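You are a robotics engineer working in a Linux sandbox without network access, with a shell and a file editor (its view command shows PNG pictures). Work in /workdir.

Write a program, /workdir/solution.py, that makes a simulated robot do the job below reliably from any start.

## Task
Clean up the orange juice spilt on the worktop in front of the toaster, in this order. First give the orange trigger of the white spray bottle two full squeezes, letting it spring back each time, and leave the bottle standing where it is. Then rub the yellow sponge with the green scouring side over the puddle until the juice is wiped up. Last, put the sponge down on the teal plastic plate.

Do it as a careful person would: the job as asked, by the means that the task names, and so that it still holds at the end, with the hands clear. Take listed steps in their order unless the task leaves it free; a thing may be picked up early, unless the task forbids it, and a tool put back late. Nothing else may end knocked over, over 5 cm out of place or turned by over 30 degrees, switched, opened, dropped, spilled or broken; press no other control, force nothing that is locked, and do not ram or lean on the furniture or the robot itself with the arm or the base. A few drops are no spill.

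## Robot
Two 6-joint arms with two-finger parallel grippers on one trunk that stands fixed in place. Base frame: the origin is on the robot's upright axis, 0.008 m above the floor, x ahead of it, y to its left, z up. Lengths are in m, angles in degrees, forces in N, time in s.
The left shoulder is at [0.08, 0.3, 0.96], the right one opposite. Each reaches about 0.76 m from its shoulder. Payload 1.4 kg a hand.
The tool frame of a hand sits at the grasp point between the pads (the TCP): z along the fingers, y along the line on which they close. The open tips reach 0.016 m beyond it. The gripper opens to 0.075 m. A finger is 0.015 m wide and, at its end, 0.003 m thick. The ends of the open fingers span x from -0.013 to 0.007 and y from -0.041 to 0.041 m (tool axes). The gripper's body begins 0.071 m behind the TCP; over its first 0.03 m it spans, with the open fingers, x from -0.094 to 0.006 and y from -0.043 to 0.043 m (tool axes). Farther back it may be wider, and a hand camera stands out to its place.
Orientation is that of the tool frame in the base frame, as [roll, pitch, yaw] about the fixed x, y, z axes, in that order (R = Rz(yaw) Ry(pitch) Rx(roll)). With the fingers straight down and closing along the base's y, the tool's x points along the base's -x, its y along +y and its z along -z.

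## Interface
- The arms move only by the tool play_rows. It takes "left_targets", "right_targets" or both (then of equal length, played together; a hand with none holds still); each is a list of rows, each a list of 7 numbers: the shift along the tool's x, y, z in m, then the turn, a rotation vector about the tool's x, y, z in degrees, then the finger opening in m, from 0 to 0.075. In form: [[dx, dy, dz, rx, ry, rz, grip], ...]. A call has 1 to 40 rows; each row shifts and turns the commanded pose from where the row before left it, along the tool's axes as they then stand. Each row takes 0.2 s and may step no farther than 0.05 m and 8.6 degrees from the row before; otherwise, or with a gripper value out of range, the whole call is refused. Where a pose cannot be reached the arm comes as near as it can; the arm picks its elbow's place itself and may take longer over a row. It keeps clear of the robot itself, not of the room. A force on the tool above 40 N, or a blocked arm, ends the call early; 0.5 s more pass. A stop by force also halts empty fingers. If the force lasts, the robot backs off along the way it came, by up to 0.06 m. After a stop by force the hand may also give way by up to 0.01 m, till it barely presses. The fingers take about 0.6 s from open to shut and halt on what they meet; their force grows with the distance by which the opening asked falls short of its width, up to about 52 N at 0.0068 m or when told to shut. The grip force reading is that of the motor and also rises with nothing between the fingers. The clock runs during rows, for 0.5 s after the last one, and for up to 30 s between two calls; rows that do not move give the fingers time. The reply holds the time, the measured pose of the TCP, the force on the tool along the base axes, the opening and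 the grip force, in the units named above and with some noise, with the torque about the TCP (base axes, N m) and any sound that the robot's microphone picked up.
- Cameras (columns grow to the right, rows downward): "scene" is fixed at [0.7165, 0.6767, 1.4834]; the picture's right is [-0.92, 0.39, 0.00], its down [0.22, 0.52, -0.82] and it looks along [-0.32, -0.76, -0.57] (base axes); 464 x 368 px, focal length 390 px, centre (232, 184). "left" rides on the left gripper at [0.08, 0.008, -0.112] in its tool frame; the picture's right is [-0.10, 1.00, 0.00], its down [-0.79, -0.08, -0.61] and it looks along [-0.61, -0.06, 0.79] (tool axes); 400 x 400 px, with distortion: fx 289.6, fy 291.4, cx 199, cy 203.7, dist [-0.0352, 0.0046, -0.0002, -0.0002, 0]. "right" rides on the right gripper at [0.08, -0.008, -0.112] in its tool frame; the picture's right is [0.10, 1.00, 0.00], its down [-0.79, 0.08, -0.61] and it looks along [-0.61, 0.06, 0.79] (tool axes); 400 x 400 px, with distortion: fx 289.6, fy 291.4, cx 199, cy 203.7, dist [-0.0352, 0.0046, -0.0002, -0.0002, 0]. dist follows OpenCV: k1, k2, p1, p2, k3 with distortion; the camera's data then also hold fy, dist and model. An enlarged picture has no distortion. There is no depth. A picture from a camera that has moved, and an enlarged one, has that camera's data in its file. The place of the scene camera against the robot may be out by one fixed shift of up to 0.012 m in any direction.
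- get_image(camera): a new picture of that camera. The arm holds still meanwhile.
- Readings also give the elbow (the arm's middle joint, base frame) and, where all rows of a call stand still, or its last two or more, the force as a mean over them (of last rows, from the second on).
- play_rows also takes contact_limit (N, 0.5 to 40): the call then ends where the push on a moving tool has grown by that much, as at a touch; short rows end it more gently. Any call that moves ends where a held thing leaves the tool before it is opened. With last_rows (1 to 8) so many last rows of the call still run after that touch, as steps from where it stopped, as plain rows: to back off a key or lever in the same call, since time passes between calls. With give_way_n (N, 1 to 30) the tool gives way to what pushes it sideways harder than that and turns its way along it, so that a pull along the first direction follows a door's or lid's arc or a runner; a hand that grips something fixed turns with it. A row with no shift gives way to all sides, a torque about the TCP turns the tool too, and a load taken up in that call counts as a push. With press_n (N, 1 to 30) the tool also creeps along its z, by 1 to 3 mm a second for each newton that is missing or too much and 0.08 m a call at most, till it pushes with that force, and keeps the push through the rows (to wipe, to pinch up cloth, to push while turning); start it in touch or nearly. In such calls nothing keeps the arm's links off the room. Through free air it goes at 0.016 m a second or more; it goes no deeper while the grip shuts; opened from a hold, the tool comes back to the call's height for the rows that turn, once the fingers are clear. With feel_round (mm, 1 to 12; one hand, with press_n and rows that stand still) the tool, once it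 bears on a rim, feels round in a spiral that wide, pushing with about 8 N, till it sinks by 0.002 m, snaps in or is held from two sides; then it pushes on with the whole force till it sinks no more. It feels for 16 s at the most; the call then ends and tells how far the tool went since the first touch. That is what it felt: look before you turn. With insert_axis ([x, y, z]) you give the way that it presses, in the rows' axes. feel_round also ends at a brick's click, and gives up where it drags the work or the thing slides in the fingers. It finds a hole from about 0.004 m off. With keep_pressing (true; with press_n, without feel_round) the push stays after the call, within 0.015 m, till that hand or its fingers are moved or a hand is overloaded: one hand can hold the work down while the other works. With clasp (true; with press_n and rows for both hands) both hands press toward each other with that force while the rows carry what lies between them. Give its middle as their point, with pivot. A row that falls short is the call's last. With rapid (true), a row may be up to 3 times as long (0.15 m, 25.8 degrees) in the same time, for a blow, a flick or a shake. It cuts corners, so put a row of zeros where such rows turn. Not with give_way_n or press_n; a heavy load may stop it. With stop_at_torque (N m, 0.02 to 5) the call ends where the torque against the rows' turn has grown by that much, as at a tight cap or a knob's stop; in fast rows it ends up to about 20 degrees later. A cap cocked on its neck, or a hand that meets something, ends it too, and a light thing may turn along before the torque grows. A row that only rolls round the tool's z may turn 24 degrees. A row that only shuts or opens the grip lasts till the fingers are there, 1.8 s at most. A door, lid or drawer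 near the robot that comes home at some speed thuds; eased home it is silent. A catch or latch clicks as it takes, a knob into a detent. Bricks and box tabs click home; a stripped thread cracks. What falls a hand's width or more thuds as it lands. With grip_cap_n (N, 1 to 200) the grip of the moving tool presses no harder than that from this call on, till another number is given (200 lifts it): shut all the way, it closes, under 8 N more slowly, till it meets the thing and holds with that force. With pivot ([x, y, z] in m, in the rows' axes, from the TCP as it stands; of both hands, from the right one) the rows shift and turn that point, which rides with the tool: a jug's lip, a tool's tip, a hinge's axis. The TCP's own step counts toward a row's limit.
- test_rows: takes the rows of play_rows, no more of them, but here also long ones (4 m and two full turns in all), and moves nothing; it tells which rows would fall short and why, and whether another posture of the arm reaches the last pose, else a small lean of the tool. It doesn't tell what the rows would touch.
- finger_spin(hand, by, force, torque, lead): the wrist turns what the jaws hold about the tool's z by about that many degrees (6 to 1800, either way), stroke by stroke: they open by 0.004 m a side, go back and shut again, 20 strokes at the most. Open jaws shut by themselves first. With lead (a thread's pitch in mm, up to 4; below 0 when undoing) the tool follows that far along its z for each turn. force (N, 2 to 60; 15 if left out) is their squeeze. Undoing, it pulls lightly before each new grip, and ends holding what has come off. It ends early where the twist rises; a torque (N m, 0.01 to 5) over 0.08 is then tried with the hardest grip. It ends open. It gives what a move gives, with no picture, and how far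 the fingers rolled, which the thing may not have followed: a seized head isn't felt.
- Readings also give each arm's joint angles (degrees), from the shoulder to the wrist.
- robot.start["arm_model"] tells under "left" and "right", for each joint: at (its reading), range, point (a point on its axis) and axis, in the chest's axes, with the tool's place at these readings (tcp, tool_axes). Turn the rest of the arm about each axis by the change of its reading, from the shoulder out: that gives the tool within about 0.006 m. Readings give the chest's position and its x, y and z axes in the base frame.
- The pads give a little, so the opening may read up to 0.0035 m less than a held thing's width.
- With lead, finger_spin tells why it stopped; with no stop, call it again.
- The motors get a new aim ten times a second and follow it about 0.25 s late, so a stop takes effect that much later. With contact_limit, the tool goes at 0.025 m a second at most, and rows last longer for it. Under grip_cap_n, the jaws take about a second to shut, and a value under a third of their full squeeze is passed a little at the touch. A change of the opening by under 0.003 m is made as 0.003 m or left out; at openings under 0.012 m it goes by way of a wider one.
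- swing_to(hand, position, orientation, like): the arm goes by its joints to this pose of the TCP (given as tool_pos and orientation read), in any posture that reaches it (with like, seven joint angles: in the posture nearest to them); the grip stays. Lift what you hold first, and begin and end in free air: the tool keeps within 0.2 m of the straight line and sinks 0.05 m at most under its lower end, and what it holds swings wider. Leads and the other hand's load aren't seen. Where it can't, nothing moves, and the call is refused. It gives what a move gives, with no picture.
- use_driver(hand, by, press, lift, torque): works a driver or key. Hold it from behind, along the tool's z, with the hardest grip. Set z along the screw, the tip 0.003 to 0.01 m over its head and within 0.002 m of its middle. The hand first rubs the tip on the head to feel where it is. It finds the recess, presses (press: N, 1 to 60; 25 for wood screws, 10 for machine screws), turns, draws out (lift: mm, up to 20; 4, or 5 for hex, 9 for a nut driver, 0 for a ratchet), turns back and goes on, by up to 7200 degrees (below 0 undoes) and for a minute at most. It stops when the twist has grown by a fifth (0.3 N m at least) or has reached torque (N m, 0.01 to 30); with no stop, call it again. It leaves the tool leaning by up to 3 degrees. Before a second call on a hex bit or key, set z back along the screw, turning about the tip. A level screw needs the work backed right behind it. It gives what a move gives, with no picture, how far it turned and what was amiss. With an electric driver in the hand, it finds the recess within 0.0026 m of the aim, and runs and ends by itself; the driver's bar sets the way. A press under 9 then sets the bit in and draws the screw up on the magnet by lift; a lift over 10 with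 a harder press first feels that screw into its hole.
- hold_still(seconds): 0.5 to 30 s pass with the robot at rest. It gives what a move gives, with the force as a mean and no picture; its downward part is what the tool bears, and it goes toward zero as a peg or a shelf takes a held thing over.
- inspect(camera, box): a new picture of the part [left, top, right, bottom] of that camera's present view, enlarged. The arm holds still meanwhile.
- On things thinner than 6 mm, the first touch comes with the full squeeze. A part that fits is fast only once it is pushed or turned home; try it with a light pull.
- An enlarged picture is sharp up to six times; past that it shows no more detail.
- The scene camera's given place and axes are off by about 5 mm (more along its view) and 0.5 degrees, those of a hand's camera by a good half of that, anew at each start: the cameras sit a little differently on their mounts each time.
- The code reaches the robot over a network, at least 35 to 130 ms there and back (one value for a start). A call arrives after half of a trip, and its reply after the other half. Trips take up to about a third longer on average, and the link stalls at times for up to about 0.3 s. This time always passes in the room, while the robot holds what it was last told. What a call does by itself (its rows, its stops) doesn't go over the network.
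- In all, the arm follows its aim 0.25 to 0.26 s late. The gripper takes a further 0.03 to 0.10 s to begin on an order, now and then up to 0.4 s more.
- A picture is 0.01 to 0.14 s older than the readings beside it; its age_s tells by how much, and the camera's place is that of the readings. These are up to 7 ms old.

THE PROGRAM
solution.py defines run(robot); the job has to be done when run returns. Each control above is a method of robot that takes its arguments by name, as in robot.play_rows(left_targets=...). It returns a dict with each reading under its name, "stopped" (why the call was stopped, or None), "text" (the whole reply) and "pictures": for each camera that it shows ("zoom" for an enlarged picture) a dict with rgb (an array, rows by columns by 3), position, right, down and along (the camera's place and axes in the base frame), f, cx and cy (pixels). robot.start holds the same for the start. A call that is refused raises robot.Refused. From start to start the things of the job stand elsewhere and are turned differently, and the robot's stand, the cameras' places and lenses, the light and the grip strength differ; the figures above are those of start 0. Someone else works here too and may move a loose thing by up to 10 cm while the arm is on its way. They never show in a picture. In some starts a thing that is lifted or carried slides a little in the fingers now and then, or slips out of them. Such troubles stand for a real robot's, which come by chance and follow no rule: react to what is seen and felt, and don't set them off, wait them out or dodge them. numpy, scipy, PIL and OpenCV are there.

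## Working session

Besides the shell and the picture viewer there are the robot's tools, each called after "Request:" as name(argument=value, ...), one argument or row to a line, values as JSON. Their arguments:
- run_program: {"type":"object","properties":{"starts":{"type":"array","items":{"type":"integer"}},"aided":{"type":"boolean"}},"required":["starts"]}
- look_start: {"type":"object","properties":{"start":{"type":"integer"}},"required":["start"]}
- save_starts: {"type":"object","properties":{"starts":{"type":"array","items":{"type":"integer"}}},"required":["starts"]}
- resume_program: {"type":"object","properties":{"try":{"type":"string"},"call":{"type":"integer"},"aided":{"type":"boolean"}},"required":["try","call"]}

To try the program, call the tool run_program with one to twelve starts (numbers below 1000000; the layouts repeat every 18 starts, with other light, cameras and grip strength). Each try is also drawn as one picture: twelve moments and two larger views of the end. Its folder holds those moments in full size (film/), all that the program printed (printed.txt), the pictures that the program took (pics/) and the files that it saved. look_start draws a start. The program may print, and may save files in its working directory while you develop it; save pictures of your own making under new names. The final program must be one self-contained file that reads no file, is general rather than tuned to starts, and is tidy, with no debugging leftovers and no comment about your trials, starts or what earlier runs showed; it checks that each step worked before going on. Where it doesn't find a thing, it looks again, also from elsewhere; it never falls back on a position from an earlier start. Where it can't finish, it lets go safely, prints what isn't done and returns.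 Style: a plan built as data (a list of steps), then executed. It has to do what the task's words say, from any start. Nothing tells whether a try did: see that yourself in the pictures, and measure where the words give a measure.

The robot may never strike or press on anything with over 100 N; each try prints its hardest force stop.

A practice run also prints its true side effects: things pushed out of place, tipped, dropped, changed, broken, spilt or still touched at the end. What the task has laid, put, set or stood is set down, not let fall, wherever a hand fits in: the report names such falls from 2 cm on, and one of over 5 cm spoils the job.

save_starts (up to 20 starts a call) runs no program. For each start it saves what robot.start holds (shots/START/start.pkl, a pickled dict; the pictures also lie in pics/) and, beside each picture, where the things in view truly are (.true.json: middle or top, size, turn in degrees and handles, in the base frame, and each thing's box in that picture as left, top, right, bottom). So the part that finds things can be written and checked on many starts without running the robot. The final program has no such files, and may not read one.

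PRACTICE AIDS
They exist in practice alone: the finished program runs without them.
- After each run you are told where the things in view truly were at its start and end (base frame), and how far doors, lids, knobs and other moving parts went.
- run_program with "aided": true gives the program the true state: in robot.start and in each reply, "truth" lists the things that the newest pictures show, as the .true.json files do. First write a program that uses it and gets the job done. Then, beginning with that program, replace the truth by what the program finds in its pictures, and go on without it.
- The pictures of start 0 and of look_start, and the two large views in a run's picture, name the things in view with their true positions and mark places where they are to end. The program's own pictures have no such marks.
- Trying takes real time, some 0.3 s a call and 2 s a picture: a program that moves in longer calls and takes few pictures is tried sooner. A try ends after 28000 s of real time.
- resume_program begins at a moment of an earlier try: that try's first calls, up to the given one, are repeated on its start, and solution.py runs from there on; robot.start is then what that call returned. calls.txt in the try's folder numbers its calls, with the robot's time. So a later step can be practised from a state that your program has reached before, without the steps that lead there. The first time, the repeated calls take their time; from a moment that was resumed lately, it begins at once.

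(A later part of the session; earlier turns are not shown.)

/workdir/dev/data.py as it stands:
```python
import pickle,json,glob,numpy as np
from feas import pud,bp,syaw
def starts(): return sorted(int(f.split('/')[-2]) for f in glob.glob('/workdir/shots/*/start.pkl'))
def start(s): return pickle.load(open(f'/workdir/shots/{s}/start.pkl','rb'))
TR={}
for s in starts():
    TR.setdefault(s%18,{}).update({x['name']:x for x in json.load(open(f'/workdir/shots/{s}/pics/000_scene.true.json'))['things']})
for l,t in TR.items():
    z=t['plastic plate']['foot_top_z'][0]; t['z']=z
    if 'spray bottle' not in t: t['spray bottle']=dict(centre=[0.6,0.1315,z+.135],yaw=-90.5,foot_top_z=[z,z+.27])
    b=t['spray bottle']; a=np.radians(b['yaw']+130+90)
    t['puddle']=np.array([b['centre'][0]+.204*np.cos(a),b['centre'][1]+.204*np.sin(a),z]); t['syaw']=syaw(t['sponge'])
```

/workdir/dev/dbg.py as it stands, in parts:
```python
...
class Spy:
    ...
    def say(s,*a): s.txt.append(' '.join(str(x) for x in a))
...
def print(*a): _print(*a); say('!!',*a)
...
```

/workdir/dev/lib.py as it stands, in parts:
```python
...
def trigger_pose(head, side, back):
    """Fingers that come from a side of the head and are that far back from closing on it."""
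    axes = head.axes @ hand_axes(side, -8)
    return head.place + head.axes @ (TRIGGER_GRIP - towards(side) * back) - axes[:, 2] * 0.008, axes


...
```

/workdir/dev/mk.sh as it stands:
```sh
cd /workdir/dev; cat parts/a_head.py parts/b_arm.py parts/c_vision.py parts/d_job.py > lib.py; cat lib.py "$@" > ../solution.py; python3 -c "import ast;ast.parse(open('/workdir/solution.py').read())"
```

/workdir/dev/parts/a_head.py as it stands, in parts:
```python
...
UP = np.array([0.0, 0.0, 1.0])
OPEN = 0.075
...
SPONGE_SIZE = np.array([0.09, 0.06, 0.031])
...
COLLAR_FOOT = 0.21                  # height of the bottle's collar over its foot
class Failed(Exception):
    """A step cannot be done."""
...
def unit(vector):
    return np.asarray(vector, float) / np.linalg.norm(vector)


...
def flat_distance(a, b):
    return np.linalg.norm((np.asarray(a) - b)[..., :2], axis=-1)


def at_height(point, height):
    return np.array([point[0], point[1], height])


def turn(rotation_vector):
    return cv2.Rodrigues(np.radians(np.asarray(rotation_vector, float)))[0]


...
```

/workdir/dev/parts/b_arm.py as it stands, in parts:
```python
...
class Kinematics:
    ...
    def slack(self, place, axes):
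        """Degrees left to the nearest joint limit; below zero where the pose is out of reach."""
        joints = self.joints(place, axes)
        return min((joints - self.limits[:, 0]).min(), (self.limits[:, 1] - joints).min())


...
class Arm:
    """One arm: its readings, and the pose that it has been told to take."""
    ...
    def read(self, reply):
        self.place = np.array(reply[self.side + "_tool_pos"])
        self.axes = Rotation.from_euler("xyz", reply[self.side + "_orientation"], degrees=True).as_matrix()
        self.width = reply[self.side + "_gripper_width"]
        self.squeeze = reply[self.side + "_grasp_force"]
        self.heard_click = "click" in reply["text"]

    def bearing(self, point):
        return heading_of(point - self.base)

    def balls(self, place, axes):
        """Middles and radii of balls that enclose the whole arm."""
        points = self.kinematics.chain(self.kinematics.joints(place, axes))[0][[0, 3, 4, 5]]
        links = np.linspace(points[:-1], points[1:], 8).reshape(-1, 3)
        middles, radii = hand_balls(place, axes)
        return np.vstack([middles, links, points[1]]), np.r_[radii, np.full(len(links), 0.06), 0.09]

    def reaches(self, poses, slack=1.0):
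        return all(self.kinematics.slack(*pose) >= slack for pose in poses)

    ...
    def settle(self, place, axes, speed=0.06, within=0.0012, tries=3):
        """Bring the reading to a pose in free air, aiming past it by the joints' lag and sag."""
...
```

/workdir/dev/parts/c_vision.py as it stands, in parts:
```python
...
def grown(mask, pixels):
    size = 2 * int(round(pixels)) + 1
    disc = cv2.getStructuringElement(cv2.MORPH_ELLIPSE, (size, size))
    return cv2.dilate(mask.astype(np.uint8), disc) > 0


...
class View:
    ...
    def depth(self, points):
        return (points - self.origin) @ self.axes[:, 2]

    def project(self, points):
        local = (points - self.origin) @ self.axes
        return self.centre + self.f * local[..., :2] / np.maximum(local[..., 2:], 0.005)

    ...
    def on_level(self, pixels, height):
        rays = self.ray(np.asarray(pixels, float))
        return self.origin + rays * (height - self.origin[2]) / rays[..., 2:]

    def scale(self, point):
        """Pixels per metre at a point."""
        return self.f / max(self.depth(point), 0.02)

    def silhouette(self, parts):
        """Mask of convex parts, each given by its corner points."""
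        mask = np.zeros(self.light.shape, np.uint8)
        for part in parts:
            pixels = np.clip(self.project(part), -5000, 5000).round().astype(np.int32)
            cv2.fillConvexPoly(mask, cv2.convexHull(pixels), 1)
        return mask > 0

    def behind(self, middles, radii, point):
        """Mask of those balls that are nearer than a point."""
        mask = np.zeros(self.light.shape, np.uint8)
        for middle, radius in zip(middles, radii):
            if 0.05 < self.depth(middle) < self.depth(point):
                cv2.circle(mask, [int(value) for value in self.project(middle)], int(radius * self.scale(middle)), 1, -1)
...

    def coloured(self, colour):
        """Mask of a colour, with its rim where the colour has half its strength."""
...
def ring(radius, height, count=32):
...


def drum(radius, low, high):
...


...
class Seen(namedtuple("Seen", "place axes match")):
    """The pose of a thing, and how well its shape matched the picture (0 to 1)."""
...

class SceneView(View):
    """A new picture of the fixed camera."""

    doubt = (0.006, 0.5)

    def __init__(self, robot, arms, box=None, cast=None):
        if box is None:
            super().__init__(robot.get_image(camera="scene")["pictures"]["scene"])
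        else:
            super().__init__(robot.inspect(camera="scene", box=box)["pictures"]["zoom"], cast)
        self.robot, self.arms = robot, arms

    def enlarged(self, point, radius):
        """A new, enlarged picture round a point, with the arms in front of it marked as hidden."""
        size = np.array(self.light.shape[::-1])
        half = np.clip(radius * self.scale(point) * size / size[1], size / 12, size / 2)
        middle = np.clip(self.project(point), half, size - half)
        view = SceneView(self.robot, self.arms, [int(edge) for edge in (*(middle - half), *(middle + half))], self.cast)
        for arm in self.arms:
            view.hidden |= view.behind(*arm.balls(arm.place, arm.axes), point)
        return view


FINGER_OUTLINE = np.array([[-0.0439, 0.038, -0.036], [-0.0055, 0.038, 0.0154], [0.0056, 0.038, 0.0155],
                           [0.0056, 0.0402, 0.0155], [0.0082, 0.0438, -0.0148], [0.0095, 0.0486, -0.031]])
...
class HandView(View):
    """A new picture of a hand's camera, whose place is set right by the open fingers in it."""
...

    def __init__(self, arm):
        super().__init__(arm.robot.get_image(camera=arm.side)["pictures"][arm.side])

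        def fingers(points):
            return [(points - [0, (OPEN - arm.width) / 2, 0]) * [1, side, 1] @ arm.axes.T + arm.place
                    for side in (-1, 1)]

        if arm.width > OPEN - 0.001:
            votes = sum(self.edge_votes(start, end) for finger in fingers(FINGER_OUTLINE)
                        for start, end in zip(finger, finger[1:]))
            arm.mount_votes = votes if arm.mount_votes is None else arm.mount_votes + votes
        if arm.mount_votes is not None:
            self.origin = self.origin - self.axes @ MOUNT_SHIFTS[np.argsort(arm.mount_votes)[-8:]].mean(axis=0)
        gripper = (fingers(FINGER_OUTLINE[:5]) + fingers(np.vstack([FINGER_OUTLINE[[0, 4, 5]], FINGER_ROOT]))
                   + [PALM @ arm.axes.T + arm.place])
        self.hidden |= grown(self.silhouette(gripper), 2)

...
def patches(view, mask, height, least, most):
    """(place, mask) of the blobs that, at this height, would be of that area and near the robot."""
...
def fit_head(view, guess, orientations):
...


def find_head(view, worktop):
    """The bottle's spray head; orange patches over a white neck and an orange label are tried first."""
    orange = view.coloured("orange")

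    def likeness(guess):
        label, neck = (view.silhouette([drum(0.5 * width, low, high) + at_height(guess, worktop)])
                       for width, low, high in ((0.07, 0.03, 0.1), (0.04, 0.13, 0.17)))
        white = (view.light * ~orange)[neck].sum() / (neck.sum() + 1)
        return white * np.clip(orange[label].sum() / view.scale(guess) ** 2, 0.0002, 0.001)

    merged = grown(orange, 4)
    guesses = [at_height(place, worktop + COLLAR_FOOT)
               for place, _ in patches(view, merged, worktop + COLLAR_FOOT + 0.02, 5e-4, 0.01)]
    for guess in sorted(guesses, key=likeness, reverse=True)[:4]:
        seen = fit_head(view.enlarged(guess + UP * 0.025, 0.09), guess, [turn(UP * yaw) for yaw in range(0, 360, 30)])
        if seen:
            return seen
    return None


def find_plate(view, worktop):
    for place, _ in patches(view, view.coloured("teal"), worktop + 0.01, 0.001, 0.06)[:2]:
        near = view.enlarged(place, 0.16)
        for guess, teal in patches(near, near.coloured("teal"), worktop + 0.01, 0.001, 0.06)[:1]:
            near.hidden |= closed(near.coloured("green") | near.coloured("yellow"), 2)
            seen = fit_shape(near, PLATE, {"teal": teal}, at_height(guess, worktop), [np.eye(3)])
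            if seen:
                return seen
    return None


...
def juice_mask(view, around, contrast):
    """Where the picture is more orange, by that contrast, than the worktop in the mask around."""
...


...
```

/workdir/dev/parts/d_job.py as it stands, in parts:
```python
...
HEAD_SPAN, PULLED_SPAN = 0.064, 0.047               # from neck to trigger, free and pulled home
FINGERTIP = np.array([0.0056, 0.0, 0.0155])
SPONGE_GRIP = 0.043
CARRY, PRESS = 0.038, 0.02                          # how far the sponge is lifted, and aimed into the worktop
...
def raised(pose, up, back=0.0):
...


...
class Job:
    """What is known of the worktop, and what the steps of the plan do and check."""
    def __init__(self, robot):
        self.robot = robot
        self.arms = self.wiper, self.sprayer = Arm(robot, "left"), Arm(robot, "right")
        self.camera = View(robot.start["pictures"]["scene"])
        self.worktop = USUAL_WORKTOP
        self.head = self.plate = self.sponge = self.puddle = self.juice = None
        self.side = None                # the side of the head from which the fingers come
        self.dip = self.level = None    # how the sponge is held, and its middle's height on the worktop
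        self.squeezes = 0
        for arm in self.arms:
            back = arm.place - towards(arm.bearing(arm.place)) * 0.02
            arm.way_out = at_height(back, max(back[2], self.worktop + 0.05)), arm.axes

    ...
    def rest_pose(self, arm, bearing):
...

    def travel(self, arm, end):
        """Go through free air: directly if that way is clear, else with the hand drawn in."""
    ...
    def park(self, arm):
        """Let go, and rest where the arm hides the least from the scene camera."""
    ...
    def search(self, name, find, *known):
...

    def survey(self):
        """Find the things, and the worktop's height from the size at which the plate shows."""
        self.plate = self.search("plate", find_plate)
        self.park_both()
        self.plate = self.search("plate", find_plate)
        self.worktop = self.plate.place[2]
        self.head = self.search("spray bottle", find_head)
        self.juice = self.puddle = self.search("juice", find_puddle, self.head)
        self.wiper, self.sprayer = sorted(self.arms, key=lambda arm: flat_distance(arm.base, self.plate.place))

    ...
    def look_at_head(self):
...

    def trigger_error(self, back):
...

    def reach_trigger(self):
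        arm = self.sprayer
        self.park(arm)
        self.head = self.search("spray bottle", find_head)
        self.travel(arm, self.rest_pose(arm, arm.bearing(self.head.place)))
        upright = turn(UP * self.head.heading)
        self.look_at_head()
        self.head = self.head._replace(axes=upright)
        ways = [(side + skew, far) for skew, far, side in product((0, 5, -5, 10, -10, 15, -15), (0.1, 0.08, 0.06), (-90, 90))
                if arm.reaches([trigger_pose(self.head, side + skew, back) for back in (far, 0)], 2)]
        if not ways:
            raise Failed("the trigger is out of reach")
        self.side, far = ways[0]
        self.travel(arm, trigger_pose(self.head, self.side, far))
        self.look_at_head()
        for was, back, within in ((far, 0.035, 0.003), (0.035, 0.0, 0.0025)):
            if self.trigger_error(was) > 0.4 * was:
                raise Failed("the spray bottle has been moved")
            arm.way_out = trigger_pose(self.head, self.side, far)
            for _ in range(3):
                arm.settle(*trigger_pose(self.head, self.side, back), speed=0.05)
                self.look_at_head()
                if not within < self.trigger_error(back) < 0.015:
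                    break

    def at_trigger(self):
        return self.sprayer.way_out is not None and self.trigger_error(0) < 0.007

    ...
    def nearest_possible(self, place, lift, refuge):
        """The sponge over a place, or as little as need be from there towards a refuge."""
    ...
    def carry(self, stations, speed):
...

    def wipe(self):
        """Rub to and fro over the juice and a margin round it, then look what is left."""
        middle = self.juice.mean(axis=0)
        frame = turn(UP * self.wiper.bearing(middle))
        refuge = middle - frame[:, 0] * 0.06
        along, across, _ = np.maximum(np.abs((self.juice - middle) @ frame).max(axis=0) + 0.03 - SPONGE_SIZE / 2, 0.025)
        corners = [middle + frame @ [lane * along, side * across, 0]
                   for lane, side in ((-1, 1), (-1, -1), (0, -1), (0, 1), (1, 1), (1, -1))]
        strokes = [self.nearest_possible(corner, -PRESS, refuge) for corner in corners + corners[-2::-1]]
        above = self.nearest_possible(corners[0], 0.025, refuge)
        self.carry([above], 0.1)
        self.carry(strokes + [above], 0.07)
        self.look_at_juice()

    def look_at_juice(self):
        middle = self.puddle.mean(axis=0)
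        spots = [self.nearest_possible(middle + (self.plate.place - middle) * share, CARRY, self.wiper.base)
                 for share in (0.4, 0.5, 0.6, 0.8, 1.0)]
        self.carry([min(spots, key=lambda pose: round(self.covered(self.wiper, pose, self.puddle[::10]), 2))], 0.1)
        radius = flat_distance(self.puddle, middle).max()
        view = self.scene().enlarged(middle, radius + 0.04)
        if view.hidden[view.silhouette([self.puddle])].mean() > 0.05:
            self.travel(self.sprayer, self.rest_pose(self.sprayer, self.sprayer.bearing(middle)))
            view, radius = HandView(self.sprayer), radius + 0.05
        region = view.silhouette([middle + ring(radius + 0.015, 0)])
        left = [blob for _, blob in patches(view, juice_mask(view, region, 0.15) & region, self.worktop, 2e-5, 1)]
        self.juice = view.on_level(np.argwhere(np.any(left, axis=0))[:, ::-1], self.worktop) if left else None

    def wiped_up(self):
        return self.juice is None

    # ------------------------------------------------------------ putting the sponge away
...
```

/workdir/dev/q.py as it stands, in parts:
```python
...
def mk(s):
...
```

```bash
cd /workdir/dev; cat > q2.py <<'EOF'
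from q import *
for s in [0,1,2,3,4,5,6,7,26,9,10,11,12,13,14,15,16,17]:
    j=mk(s)
    print(s,[[round(min(a.kinematics.slack(*trigger_pose(j.head,-90+k,b)) for b in(0,.035))) for k in(-10,0,5,10,15)] for a in j.arms],[round(j.arms[1].kinematics.slack(*trigger_pose(j.head,-90+k,.1))) for k in(0,10,20,30)])
j=mk(0)
for nz in(45,55):
  for x in np.arange(.42,.73,.04):
    o=''
    for y in np.arange(-.44,-.04,.03):
        h=Seen(np.array([x,y,1.12]),turn(UP*nz),1)
        w=[f'{a.side[0]}{k:+d}' for k in(0,5,-5,10,-10,15,-15,20) for a in j.arms[::-1] if a.reaches([trigger_pose(h,-90+k,b) for b in(0,.035)],2)]
        o+=f'{(w+["--"])[0]:6}'
    print(round(x,2),o)
EOF
python3 q2.py
```

```text
0 [[-6, -6, -6, -6, -6], [14, 26, 30, 33, 35]] [14, 29, 27, 24]
1 [[-6, -6, -6, -6, -6], [13, 23, 29, 36, 39]] [14, 26, 31, 27]
2 [[23, 18, 11, -6, -6], [14, 26, 31, 33, 35]] [14, 29, 27, 24]
3 [[49, 49, 49, 50, 47], [-3, 17, 23, 29, 33]] [-1, 20, 31, 33]
4 [[28, 24, 20, 12, -6], [5, 21, 27, 34, 38]] [5, 23, 28, 24]
5 [[20, 19, 16, 10, -6], [-9, 17, 23, 29, 33]] [-9, 19, 32, 26]
6 [[-6, -6, -6, -6, -6], [13, 24, 31, 34, 36]] [14, 27, 31, 26]
7 [[-6, -6, -6, -6, -6], [15, 26, 32, 39, 41]] [19, 31, 40, 43]
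26 [[40, 40, 39, 38, 38], [-6, 18, 28, 35, 40]] [29, 42, 45, 44]
9 [[-6, -6, -6, -6, -6], [14, 24, 30, 35, 37]] [16, 28, 36, 36]
10 [[-6, -6, -6, -6, -6], [17, 29, 33, 35, 36]] [20, 31, 33, 29]
11 [[40, 37, 34, 29, 23], [-17, 16, 22, 28, 34]] [-25, 16, 25, 21]
12 [[21, 23, 22, 19, 13], [11, 21, 27, 32, 39]] [14, 26, 39, 41]
13 [[23, 18, 12, -6, -6], [15, 26, 31, 34, 36]] [17, 30, 30, 26]
14 [[51, 50, 48, 45, 42], [10, 20, 25, 31, 38]] [12, 23, 37, 39]
15 [[40, 37, 34, 29, 23], [8, 22, 28, 34, 38]] [8, 24, 30, 26]
16 [[18, 9, -6, -6, -6], [7, 24, 31, 32, 29]] [6, 25, 20, 18]
17 [[50, 50, 50, 50, 50], [-58, -13, 7, 16, 21]] [-63, -13, 17, 31]
0.42 r+0   r+0   r+0   r+0   r+0   l+0   l+0   l+0   l+0   l+0   l+0   l+0   l+0   l+0   
0.46 r+0   r+0   r+0   r+0   r+0   r+0   l+0   l+0   l+0   l+0   l+0   l+0   l+0   l+0   
0.5 r+0   r+0   r+0   r+0   r+0   r+0   r+0   l+0   l+0   l+0   l+0   l+0   l+0   l+0   
0.54 r+0   r+0   r+0   r+0   r+0   r+0   r+0   r+0   l+0   l+0   l+0   l+0   l+0   l+0   
0.58 r+0   r+0   r+0   r+0   r+0   r+0   r+0   r+0   r+0   r+0   l+0   l+0   l+0   l+0   
0.62 r+0   r+0   r+0   r+0   r+0   r+0   r+0   r+0   r+0   r+0   r+0   r+0   l+0   l+0   
0.66 r+0   r+0   r+0   r+0   r+0   r+0   r+0   r+0   r+0   r+0   r+0   l+0   l+0   l+0   
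0.7 r+0   r+0   r+0   r+0   r+0   r+0   r+0   r+0   r+0   r+5   r+10  r+15  l+0   l+0   
0.42 r+0   r+0   r+0   r+0   r+0   r+0   r+0   l+0   l+0   l+0   l+0   l+0   l+0   l+0   
0.46 r+0   r+0   r+0   r+0   r+0   r+0   r+0   r+0   l+0   l+0   l+0   l+0   l+0   l+0   
0.5 r+0   r+0   r+0   r+0   r+0   r+0   r+0   r+0   r+0   r+0   l+0   l+0   l+0   l+0   
0.54 r+0   r+0   r+0   r+0   r+0   r+0   r+0   r+0   r+0   r+0   r+0   r+0   l+0   l+0   
0.58 r+0   r+0   r+0   r+0   r+0   r+0   r+0   r+0   r+0   r+0   r+0   r+0   r+0   r+0   
0.62 r+0   r+0   r+0   r+0   r+0   r+0   r+0   r+0   r+0   r+0   r+0   r+0   r+0   r+0   
0.66 r+0   r+0   r+0   r+0   r+0   r+0   r+0   r+0   r+0   r+0   r+0   r+0   r+0   l+0   
0.7 r+0   r+0   r+0   r+0   r+0   r+0   r+0   r+0   r+0   r+0   r+0   l+0   l+0   l+0   
```

```bash
cd /workdir/dev; cat > ed.py <<'EOF'
def sub(p,*pairs):
    p='/workdir/dev/parts/'+p; s=open(p).read()
    for a,b in zip(pairs[::2],pairs[1::2]):
        assert s.count(a)==1,(s.count(a),a); s=s.replace(a,b)
    open(p,'w').write(s)
def block(p,a,b,new):
    p='/workdir/dev/parts/'+p; s=open(p).read(); i=s.index(a); j=s.index(b,i) if b else len(s); open(p,'w').write(s[:i]+new+s[j:])
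EOF
python3 - <<'EOF'
from ed import *
block('c_vision.py','class SceneView','FINGER_OUTLINE =','''def take_picture(robot, camera, box):
    if box is None:
        return robot.get_image(camera=camera)["pictures"][camera]
    return robot.inspect(camera=camera, box=box)["pictures"]["zoom"]


class SceneView(View):
    """A new picture of the fixed camera."""

    doubt = (0.01, 0.5)

    def __init__(self, robot, arms, box=None, cast=None):
        super().__init__(take_picture(robot, "scene", box), cast)
        self.robot, self.arms = robot, arms

    def enlarged(self, point, radius):
        """A new, enlarged picture round a point, with the arms in front of it marked as hidden."""
        view = SceneView(self.robot, self.arms, self.box(point, radius), self.cast)
        for arm in self.arms:
            view.hidden |= view.behind(*arm.balls(arm.place, arm.axes), point)
        return view


''')
sub('c_vision.py','''    def __init__(self, arm):
        super().__init__(arm.robot.get_image(camera=arm.side)["pictures"][arm.side])
''','''    def __init__(self, arm, box=None, cast=None):
        super().__init__(take_picture(arm.robot, arm.side, box), cast)
        self.arm = arm
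''','if arm.width > OPEN - 0.001:','if box is None and arm.width > OPEN - 0.001:',
'''    def enlarged(self, point, radius):
        return self
''','''    def enlarged(self, point, radius):
        if self.depth(point) < 0.35:
            return self
        return HandView(self.arm, self.box(point, radius), self.cast)
''',
'''    def silhouette(self''','''    def box(self, point, radius):
        """The part of the picture that shows all within a radius of a point."""
        size = np.array(self.light.shape[::-1])
        half = np.clip(radius * self.scale(point) * size / size[1], size / 12, size / 2)
        middle = np.clip(self.project(point), half, size - half)
        return [int(edge) for edge in (*(middle - half), *(middle + half))]

    def silhouette(self''')
block('c_vision.py','def find_head','def find_plate','''def find_head(view, worktop):
    """The bottle's spray head; orange over a white neck and an orange label is tried first."""
    orange = view.coloured("orange")

    def likeness(guess):
        label, neck, head = (view.silhouette([drum(*size) + at_height(guess, worktop)])
                             for size in ((0.035, 0.03, 0.1), (0.02, 0.13, 0.17), (0.05, 0.2, 0.26)))
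        areas = [orange[part].sum() / view.scale(guess) ** 2 for part in (label, head)]
        return (view.light * ~orange)[neck].sum() / (neck.sum() + 1) * np.clip(areas, [2e-4, 0], [1e-3, 3e-4]).prod()

    guesses = [at_height(place, worktop + COLLAR_FOOT)
               for height, least, most in ((COLLAR_FOOT + 0.02, 5e-4, 0.01), (0.05, 2e-3, 0.03))
               for place, _ in patches(view, grown(orange, 4), worktop + height, least, most)]
    for guess in sorted(guesses, key=likeness, reverse=True)[:4]:
        seen = fit_head(view.enlarged(guess + UP * 0.025, 0.09), guess, [turn(UP * yaw) for yaw in range(0, 360, 30)])
        if seen:
            return seen
    return None


''')
block('d_job.py','    def reach_trigger','    def at_trigger','''    def reach_trigger(self):
        """Come from the side, with the arm that can do so best, and look again at each stop."""
        def ease(way):
            slack = min(way[0].kinematics.slack(*trigger_pose(self.head, way[1], back)) for back in (STAND_OFF, 0))
            return min(slack, 22) - 10 * flat_distance(way[0].base, self.head.place)

        self.park(self.sprayer)
        self.head = self.search("spray bottle", find_head)
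        arm, side = self.sprayer, self.side = max(product(self.arms, (-90, 90)), key=ease)
        for _ in range(4):
            if not arm.reaches([trigger_pose(self.head, side, back) for back in (STAND_OFF, 0)]):
                raise Failed("the trigger is out of reach")
            self.travel(arm, trigger_pose(self.head, side, STAND_OFF))
            self.look_at_head()
            if self.trigger_error(STAND_OFF) < 0.03:
                break
        arm.way_out = trigger_pose(self.head, side, STAND_OFF)
        for back in (0.035, 0.0):
            for _ in range(3):
                arm.settle(*trigger_pose(self.head, side, back), speed=0.05)
                self.look_at_head()
                if self.trigger_error(back) > 0.015:
                    raise Failed("the spray bottle has moved")
                if self.trigger_error(back) < 0.003:
                    break

''')
block('d_job.py','    def wipe(self)','    def wiped_up','''    def wipe(self):
        """Rub to and fro over the juice and a margin round it, then look what is left."""
        if self.watched is None:
            self.watched = self.juice_seen(self.puddle, 0.07)
        middle = self.juice.mean(axis=0)
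        frame = turn(UP * self.wiper.bearing(middle))
        refuge = middle - frame[:, 0] * 0.06
        along, across, _ = np.maximum(np.abs((self.juice - middle) @ frame).max(axis=0) + 0.03 - SPONGE_SIZE / 2, 0.025)
        corners = [middle + frame @ [lane * along, side * across, 0]
                   for lane, side in ((-1, 1), (-1, -1), (0, -1), (0, 1), (1, 1), (1, -1))]
        strokes = [self.nearest_possible(corner, -PRESS, refuge) for corner in corners + corners[-2::-1]]
        above = self.nearest_possible(corners[0], 0.025, refuge)
        aside = self.puddle.mean(axis=0) + unit(self.plate.place - self.puddle.mean(axis=0)) * 0.16
        self.carry([above], 0.1)
        self.carry(strokes + [above], 0.07)
        self.carry([raised(above, CARRY - 0.025), self.nearest_possible(aside, CARRY, self.wiper.base)], 0.1)
        left = self.juice_seen(self.watched, 0.015)
        self.juice = left + self.puddle.mean(axis=0) - self.watched.mean(axis=0)

    def juice_seen(self, expected, margin):
        """Points of juice near the expected ones, as the camera of the free hand shows them."""
        arm, middle = self.watcher, expected.mean(axis=0)
        self.travel(arm, self.rest_pose(arm, arm.bearing(self.puddle.mean(axis=0))))
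        radius = flat_distance(expected, middle).max() + margin
        view = HandView(arm).enlarged(middle, radius + 0.02)
        region = view.silhouette([middle + ring(radius, 0)])
        stains = patches(view, juice_mask(view, region, 0.15), self.worktop, 1.5e-5, 1)
        pixels = [np.argwhere(stain)[:, ::-1] for _, stain in stains if region[stain].mean() > 0.7]
        return view.on_level(np.vstack([np.zeros((0, 2))] + pixels), self.worktop)

''')
sub('d_job.py','return self.juice is None','return len(self.juice) == 0',
'''        self.arms = self.wiper, self.sprayer = Arm(robot, "left"), Arm(robot, "right")
''','''        self.arms = self.wiper, self.watcher = Arm(robot, "left"), Arm(robot, "right")
        self.sprayer = self.watcher
''','self.puddle = self.juice = None','self.puddle = self.juice = self.watched = None',
'self.wiper, self.sprayer = sorted','self.wiper, self.watcher = sorted',
'FINGERTIP =','STAND_OFF = 0.1\nFINGERTIP =')
EOF
cat >> dbg.py <<'EOF'
_js=Job.juice_seen
def _js2(self,e,m):
    r=_js(self,e,m); say('   > juice',len(r),r.mean(0) if len(r) else '',np.ptp(r,axis=0) if len(r) else '','expected',e.mean(0),np.ptp(e,axis=0)); return r
Job.juice_seen=_js2
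EOF
sh mk.sh dbg.py
```

```text
(no output)
```

Request:
run_program(
  starts=[0,9,17],
  aided=true,
)

```text
start 0: the program ran to its end; ended at 378 s after 242 calls; force stops 0; side effects: plastic plate was pushed out of place; picture: runs/013_start0/film.png
truly, at the start (base frame, m): second spray bottle trigger middle [0.552, -0.285, 1.127], turned to -0.0 degrees (shut 0.0, open 20.0); sponge middle [0.433, -0.009, 0.918]; plastic plate middle [0.623, 0.242, 0.913], turned 7.0 degrees; spray bottle middle [0.528, -0.313, 1.037], turned -130.0 degrees; egg cup middle [0.676, -0.386, 0.929], turned -90.0 degrees; pot cupboard right door middle [0.427, -0.291, 0.474], turned to 0.0 degrees (shut 0.0, open 105.0)
truly, at the end (base frame, m): second spray bottle trigger middle [0.554, -0.277, 1.127], turned to -0.0 degrees (shut 0.0, open 20.0); sponge middle [0.504, 0.258, 0.929]; plastic plate middle [0.521, 0.257, 0.913], turned 8.0 degrees; spray bottle middle [0.533, -0.307, 1.037], turned -126.0 degrees; egg cup middle [0.676, -0.386, 0.929], turned -90.0 degrees
truly, parts that move: second spray bottle trigger turns from 0 (shut) to 20 (open) degrees: -0 at the start, -0 to 20 on the way, -0 at the end; pot cupboard right door turns from 0 (shut) to 105 (open) degrees: 0 at the start, 0 to 0 on the way, 0 at the end; left cancel key slides from 0 (shut) to 2 (open) mm: -0 at the start, -0 to -0 on the way, -0 at the end; right toaster lever slides from 0 (shut) to 68 (open) mm: -0 at the start, -0 to -0 on the way, -0 at the end; left browning slider slides from 0 (shut) to 54 (open) mm: 27 at the start, 27 to 27 on the way, 27 at the end; left toaster lever slides from 0 (shut) to 68 (open) mm: -0 at the start, -0 to -0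 on the way, -0 at the end; right browning slider slides from 0 (shut) to 54 (open) mm: 27 at the start, 27 to 27 on the way, 27 at the end; timer clear key slides from 0 (shut) to 2 (open) mm: -0 at the start, -0 to -0 on the way, -0 at the end
put the fingers round the trigger: the spray head is not where it was seen
give the trigger its second squeeze: the spray head is not where it was seen
pick up the sponge: the sponge is not where it was seen
pick up the sponge: the sponge is not where it was seen
put the sponge down on the plate: the sponge is nowhere to be seen
pick up the sponge: the sponge is not where it was seen
pick up the sponge: the sponge is not where it was seen
pick up the sponge: the sponge is not where it was seen
pick up the sponge: the sponge is not where it was seen
pick up the sponge: the sponge is nowhere to be seen
Stopped: could not pick up the sponge. Not done: put the sponge down on the plate; take the hands clear

start 9: the program ran to its end; ended at 228 s after 145 calls; force stops 0; side effects: none; picture: runs/013_start9/film.png
truly, at the start (base frame, m): second spray bottle trigger middle [0.613, -0.258, 1.131], turned to -0.0 degrees (shut 0.0, open 20.0); sponge middle [0.679, 0.055, 0.922]; plastic plate middle [0.542, 0.284, 0.917], turned -13.0 degrees; spray bottle middle [0.589, -0.285, 1.041], turned -131.0 degrees; egg cup middle [0.736, -0.361, 0.934], turned -91.0 degrees; pot cupboard right door middle [0.488, -0.261, 0.478], turned to 0.0 degrees (shut 0.0, open 105.0)
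truly, at the end (base frame, m): second spray bottle trigger middle [0.612, -0.243, 1.131], turned to -0.0 degrees (shut 0.0, open 20.0); sponge middle [0.572, 0.095, 0.922]; plastic plate middle [0.542, 0.284, 0.917], turned -13.0 degrees; spray bottle middle [0.593, -0.274, 1.041], turned -121.0 degrees
truly, parts that move: second spray bottle trigger turns from 0 (shut) to 20 (open) degrees: -0 at the start, -0 to 20 on the way, -0 at the end; pot cupboard right door turns from 0 (shut) to 105 (open) degrees: 0 at the start, 0 to 0 on the way, 0 at the end; right toaster lever slides from 0 (shut) to 68 (open) mm: -0 at the start, -0 to -0 on the way, -0 at the end; left toaster lever slides from 0 (shut) to 68 (open) mm: -0 at the start, -0 to -0 on the way, -0 at the end; left browning slider slides from 0 (shut) to 54 (open) mm: 27 at the start, 27 to 27 on the way, 27 at the end; right browning slider slides from 0 (shut) to 54 (open) mm: 27 at the start, 27 to 27 on the way, 27 at the end
put the fingers round the trigger: the spray head is not where it was seen
give the trigger its first squeeze: its check did not hold
give the trigger its first squeeze: its check did not hold
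pick up the sponge: the sponge is not where it was seen
pick up the sponge: the sponge is not where it was seen
pick up the sponge: the sponge is not where it was seen
pick up the sponge: the sponge is not where it was seen
pick up the sponge: the sponge is not where it was seen
Stopped: could not pick up the sponge. Not done: pick up the sponge; wipe up the juice; put the sponge down on the plate; take the hands clear

start 17: the program ran to its end; ended at 114 s after 80 calls; force stops 0; side effects: plastic plate was pushed out of place; picture: runs/013_start17/film.png
truly, at the start (base frame, m): second spray bottle trigger middle [0.539, -0.174, 1.14], turned to -0.0 degrees (shut 0.0, open 20.0); sponge middle [0.548, 0.129, 0.931]; plastic plate middle [0.534, 0.355, 0.925], turned -24.0 degrees; spray bottle middle [0.513, -0.2, 1.049], turned -135.0 degrees; egg cup middle [0.654, -0.285, 0.942], turned -95.0 degrees; pot cupboard left door middle [0.393, 0.264, 0.487], turned to 17.6 degrees (shut 0.0, open 105.0); pot cupboard right door middle [0.415, -0.168, 0.487], turned to 0.0 degrees (shut 0.0, open 105.0)
truly, at the end (base frame, m): second spray bottle trigger middle [0.538, -0.168, 1.14], turned to -0.0 degrees (shut 0.0, open 20.0); sponge middle [0.44, 0.345, 0.942]; plastic plate middle [0.459, 0.347, 0.925], turned -25.0 degrees; spray bottle middle [0.514, -0.195, 1.049], turned -131.0 degrees; egg cup middle [0.654, -0.285, 0.942], turned -95.0 degrees
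truly, parts that move: second spray bottle trigger turns from 0 (shut) to 20 (open) degrees: -0 at the start, -0 to 20 on the way, -0 at the end; pot cupboard left door turns from 0 (shut) to 105 (open) degrees: 17.6 at the start, 17.6 to 17.6 on the way, 17.6 at the end; pot cupboard right door turns from 0 (shut) to 105 (open) degrees: 0 at the start, 0 to 0 on the way, 0 at the end; right toaster lever slides from 0 (shut) to 68 (open) mm: -0 at the start, -0 to -0 on the way, -0 at the end; left browning slider slides from 0 (shut) to 54 (open) mm: 27 at the start, 27 to 27 on the way, 27 at the end; left toaster lever slides from 0 (shut) to 68 (open) mm: -0 at the start, -0 to -0 on the way, -0 at the end; right browning slider slides from 0 (shut) to 54 (open) mm: 27 at the start, 27 to 27 on the way, 27 at the end
Done: sprayed twice, wiped up the juice and put the sponge on the plate.
```

```bash
cd /workdir; sed 's/ F \[[^]]*\]//' runs/013_start17/trace.txt | cut -c1-190 | grep -v "get_image\|inspect"
```

```text
== raise the hands out of the way
#1 t=1.6 l n=5 [0.286, 0.3006, 0.9574] w 0.075 0.0 q [0, 0, 0, 110, 71, 90, 0]   
#2 t=5.3 l n=16 [0.1856, 0.5164, 1.0965] w 0.075 0.0 q [-60, -30, 0, 108, 58, 90, 0]   
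#3 t=6.9 r n=5 [0.2795, -0.2499, 0.9568] w 0.075 0.0 q [11, 0, 0, 110, 70, 90, 11]   
#4 t=9.1 r n=8 [0.3083, -0.2956, 1.0984] w 0.075 0.2 q [2, -30, 0, 107, 59, 91, 1]   
== find the plate, the spray bottle and the juice
   > fit plate S [0.5361 0.3505 0.9191] yaw -12.2 up [-0.    0.01  1.  ] m 0.78  0.0s | [0.534, 0.355, 0.925] -24.0 0
#7 t=10.7 l n=4 [0.1264, 0.5404, 1.0984] w 0.075 0.1 q [-75, -30, 0, 108, 58, 90, 0]   
   > fit plate S [0.5363 0.3503 0.9189] yaw 2.3 up [-0.    0.01  1.  ] m 0.99  0.0s | [0.534, 0.355, 0.925] -24.0 0
   > fit spray bottle S [ 0.5178 -0.2048  1.128 ] yaw 44.9 up [ 0. -0.  1.] m 0.73  0.7s | [0.513, -0.2, 1.049] -135.0 0
== put the fingers round the trigger
   > fit spray bottle S [ 0.5183 -0.2055  1.1274] yaw 44.8 up [-0. -0.  1.] m 0.74  0.9s | [0.513, -0.2, 1.049] -135.0 0
#15 t=19.7 l n=31 [0.4514, -0.1156, 1.1165] w 0.075 0.1 q [47, 16, 0, 109, -42, 92, 0]   
   > fit spray bottle H [ 0.5129 -0.201   1.1227] yaw 42.2 up [-0.04  0.02  1.  ] m 0.94 pad [12.2 96.8 -1.2] 0.1s | [0.513, -0.2, 1.049] -135.0 0
#17 t=22.2 l n=7 [0.4966, -0.1599, 1.1111] w 0.075 0.0 q [46, 30, 0, 93, -43, 88, 0]   
#18 t=23.2 l n=2 [0.4961, -0.1612, 1.1095] w 0.075 0.1 q [46, 30, 0, 93, -43, 88, 0]   
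#19 t=24.1 l n=1 [0.4962, -0.16, 1.1042] w 0.075 0.0 q [46, 30, 0, 93, -43, 88, 0]   
   > fit spray bottle H [ 0.5142 -0.1975  1.1232] yaw 41.4 up [-0.05  0.02  1.  ] m 0.91 pad [ 11.   33.  -16.3] 0.1s | [0.513, -0.2, 1.049] -135.0 0
#21 t=25.4 l n=1 [0.498, -0.1571, 1.1029] w 0.075 0.0 q [45, 30, 0, 94, -44, 87, 0]   
#22 t=26.2 l n=1 [0.4972, -0.1559, 1.1029] w 0.075 0.2 q [45, 30, 0, 94, -45, 86, 0]   
#23 t=26.9 l n=1 [0.4979, -0.1558, 1.1075] w 0.075 0.1 q [45, 30, 0, 94, -44, 87, 0]   
   > fit spray bottle H [ 0.5142 -0.1976  1.1249] yaw 41.9 up [-0.04  0.02  1.  ] m 0.94 pad [ 15.5  34.7 -14.7] 0.1s | [0.513, -0.2, 1.049] -135.0 0
#25 t=28.8 l n=4 [0.518, -0.1815, 1.1187] w 0.075 0.0 q [46, 36, 0, 81, -38, 87, 0]   
#26 t=29.6 l n=1 [0.52, -0.1828, 1.1125] w 0.075 0.0 q [46, 37, 0, 81, -38, 88, 0]   
#27 t=30.4 l n=1 [0.5206, -0.1823, 1.112] w 0.075 0.1 q [46, 37, 0, 81, -38, 87, 0]   
   > fit spray bottle H [ 0.5148 -0.1984  1.1244] yaw 41.7 up [-0.05  0.05  1.  ] m 0.85 pad [ 15.    1.  -10.9] 0.2s | [0.513, -0.2, 1.049] -135.0 0
== give the trigger its first squeeze
#29 t=34.1 l n=10 [0.5119, -0.1894, 1.1098] w 0.0459 52.2 q [47, 37, 0, 81, -39, 88, 2]   ['heard: click']
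#30 t=37.3 l n=13 [0.5194, -0.1828, 1.107] w 0.075 0.1 q [46, 37, 0, 82, -38, 88, 1]   
   > fit spray bottle H [ 0.5142 -0.1956  1.1241] yaw 43.2 up [-0.03  0.03  1.  ] m 0.79 pad [ 12.3  -1.5 -15.8] 0.2s | [0.513, -0.198, 1.049] -133.0 0
== give the trigger its second squeeze
#32 t=39.0 l n=2 [0.52, -0.1803, 1.1042] w 0.075 0.0 q [46, 37, 0, 82, -39, 89, -1]   
#33 t=39.9 l n=2 [0.5201, -0.1806, 1.1056] w 0.075 0.0 q [46, 36, 0, 82, -38, 90, 0]   
#34 t=40.9 l n=2 [0.5208, -0.1796, 1.1127] w 0.075 0.1 q [46, 36, 0, 82, -38, 89, 0]   
#35 t=43.8 l n=10 [0.5103, -0.1895, 1.1123] w 0.0459 52.6 q [47, 36, 0, 82, -38, 89, 2]   ['heard: click']
#36 t=47.0 l n=13 [0.5206, -0.1798, 1.1157] w 0.075 0.0 q [46, 36, 0, 82, -39, 89, 1]   ['heard: click']
   > fit spray bottle H [ 0.5159 -0.1936  1.1252] yaw 45.7 up [-0.06  0.05  1.  ] m 0.83 pad [12.8 -0.9 -8.1] 0.2s | [0.514, -0.195, 1.049] -131.0 0
== leave the bottle standing
#38 t=49.6 l n=7 [0.454, -0.1141, 1.098] w 0.075 0.0 q [46, 18, 0, 112, -49, 88, 0]   
#39 t=56.4 l n=31 [0.1258, 0.5433, 1.1057] w 0.075 0.1 q [-75, -29, 0, 105, 59, 90, 0]   
   > fit spray bottle S [ 0.5183 -0.2009  1.1278] yaw 48.7 up [ 0. -0.  1.] m 0.77  0.7s | [0.514, -0.195, 1.049] -131.0 0
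== pick up the sponge
   > fit sponge S [0.5284 0.1437 0.9674] yaw 131.2 up [ 0.01 -0.    1.  ] m 0.98  0.1s | [0.548, 0.129, 0.931]  
   > fit plate S [0.5358 0.3507 0.9195] yaw 4.4 up [-0.    0.01  1.  ] m 0.78  0.0s | [0.534, 0.355, 0.925] -24.0 0
#46 t=63.0 l n=24 [0.4618, 0.1685, 1.0388] w 0.075 0.0 q [18, 3, 0, 96, 36, 90, 0]   
   > fit sponge H [0.538  0.1299 0.9332] yaw 129.5 up [0.03 0.01 1.  ] m 0.97  0.1s | [0.548, 0.129, 0.931]  
#48 t=65.2 l n=5 [0.5188, 0.1499, 0.9812] w 0.075 0.1 q [14, 28, 0, 73, 49, 70, -31]   
   > fit sponge H [0.5433 0.1353 0.9349] yaw 130.4 up [0.02 0.01 1.  ] m 0.95  0.1s | [0.548, 0.129, 0.931]  
#50 t=66.7 l n=2 [0.5372, 0.1426, 0.9727] w 0.075 0.1 q [14, 32, 0, 68, 49, 70, -30]   
#51 t=67.5 l n=1 [0.5345, 0.1466, 0.9649] w 0.075 0.0 q [14, 32, 0, 70, 48, 70, -30]   
#52 t=68.5 l n=2 [0.5338, 0.1437, 0.9419] w 0.075 0.1 q [14, 32, 0, 76, 42, 70, -30]   
#53 t=69.2 l n=1 [0.5346, 0.1442, 0.9449] w 0.075 0.0 q [14, 32, 0, 76, 42, 70, -30]   
#54 t=70.0 l n=1 [0.5365, 0.1438, 0.9443] w 0.075 0.1 q [14, 32, 0, 76, 42, 70, -30]   
#55 t=71.5 l n=3 [0.5382, 0.1432, 0.9442] w 0.042 5.9 q [14, 32, 0, 76, 40, 70, -30]  stopped in row 2 (left hand): the held thing left the tool; the commanded pose is now the measured one [
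#56 t=72.7 l n=3 [0.5366, 0.1432, 0.9707] w 0.042 5.5 q [14, 31, 0, 71, 47, 70, -30]   
== wipe up the juice
#57 t=74.9 r n=8 [0.2728, -0.1658, 1.1068] w 0.075 0.1 q [32, -29, 0, 105, 60, 91, 2]   
   > juice 4763 [0.5762 0.0386 0.9189] [0.084  0.1293 0.    ] expected [ 0.5386 -0.0072  0.9189] [0.0812 0.1007 0.    ]
#60 t=76.9 l n=5 [0.5272, 0.0578, 0.9707] w 0.042 5.3 q [27, 34, 0, 67, 42, 90, -1]   
#61 t=85.5 l n=40 [0.5752, 0.019, 0.9428] w 0.042 5.7 q [28, 46, 0, 55, 38, 89, 0]   
#62 t=90.5 l n=22 [0.5238, 0.0536, 0.9703] w 0.042 4.7 q [28, 34, 0, 68, 42, 90, 0]   
#63 t=92.2 l n=6 [0.5255, 0.1554, 0.9767] w 0.042 5.1 q [17, 26, 0, 78, 42, 90, 0]   
#64 t=93.0 r n=1 [0.2728, -0.1658, 1.1068] w 0.075 0.0 q [32, -29, 0, 105, 60, 91, 2]   
   > juice 0   expected [0.5762 0.0386 0.9189] [0.084  0.1293 0.    ]
== put the sponge down on the plate
   > fit plate S [0.5364 0.3503 0.9189] yaw 0.4 up [-0.    0.01  1.  ] m 0.99  0.0s | [0.534, 0.355, 0.925] -24.0 0
#69 t=96.3 l n=10 [0.5223, 0.3492, 0.9768] w 0.042 5.3 q [-6, 20, 0, 86, 39, 90, 0]   
   > fit plate H [0.5344 0.3554 0.9142] yaw 4.3 up [0.   0.01 1.  ] m 0.99  0.0s | [0.534, 0.355, 0.925] -24.0 0
#71 t=100.7 l n=19 [0.4202, 0.3427, 0.9512] w 0.042 5.6 q [-7, -5, 0, 122, 23, 90, 0]   
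#72 t=102.1 l n=3 [0.4098, 0.3414, 0.9417] w 0.075 0.0 q [-7, -5, 0, 124, 24, 90, 0]   
#73 t=104.1 l n=7 [0.3628, 0.3358, 1.0225] w 0.075 0.1 q [-7, -15, 0, 112, 47, 90, 0]   
#74 t=108.2 l n=18 [0.124, 0.5425, 1.1071] w 0.075 0.1 q [-75, -30, 0, 105, 60, 90, 0]   
   > fit sponge S [0.4273 0.3474 0.9741] yaw 8.4 up [ 0.01 -0.    1.  ] m 0.76  0.2s | [0.44, 0.345, 0.942]  
   > fit sponge S [0.4172 0.3511 0.9801] yaw 37.6 up [ 0.61 -0.79 -0.  ] m 0.19  0.3s | [0.44, 0.345, 0.942]  
   > fit sponge S [0.4315 0.3359 0.9701] yaw 45.4 up [-0.71  0.7   0.  ] m 0.15  0.4s | [0.44, 0.345, 0.942]  
   > fit sponge S [0.4287 0.3463 0.972 ] yaw -170.7 up [-0.  0. -1.] m 0.39  0.3s | [0.44, 0.345, 0.942]  
   > fit sponge S [0.4099 0.3567 1.0012] yaw 89.3 up [ 0.23 -0.97 -0.02] m 0.27  0.3s | [0.44, 0.345, 0.942]  
   > fit sponge S [0.4099 0.3567 1.0012] yaw -90.7 up [ 0.23 -0.97 -0.02] m 0.27  0.3s | [0.44, 0.345, 0.942]  
   > fit plate S [0.4617 0.3429 0.9199] yaw -1.3 up [-0.  0.  1.] m 0.98  0.0s | [0.459, 0.347, 0.925] -25.0 0
== take the hands clear
#79 t=111.8 l n=4 [0.0587, 0.5487, 1.1076] w 0.075 0.0 q [-91, -30, 0, 105, 60, 89, 0]   
#80 t=113.9 r n=8 [0.3078, -0.2954, 1.1056] w 0.075 0.0 q [1, -29, 0, 105, 60, 91, 1]   
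!! Done: sprayed twice, wiped up the juice and put the sponge on the plate.
```

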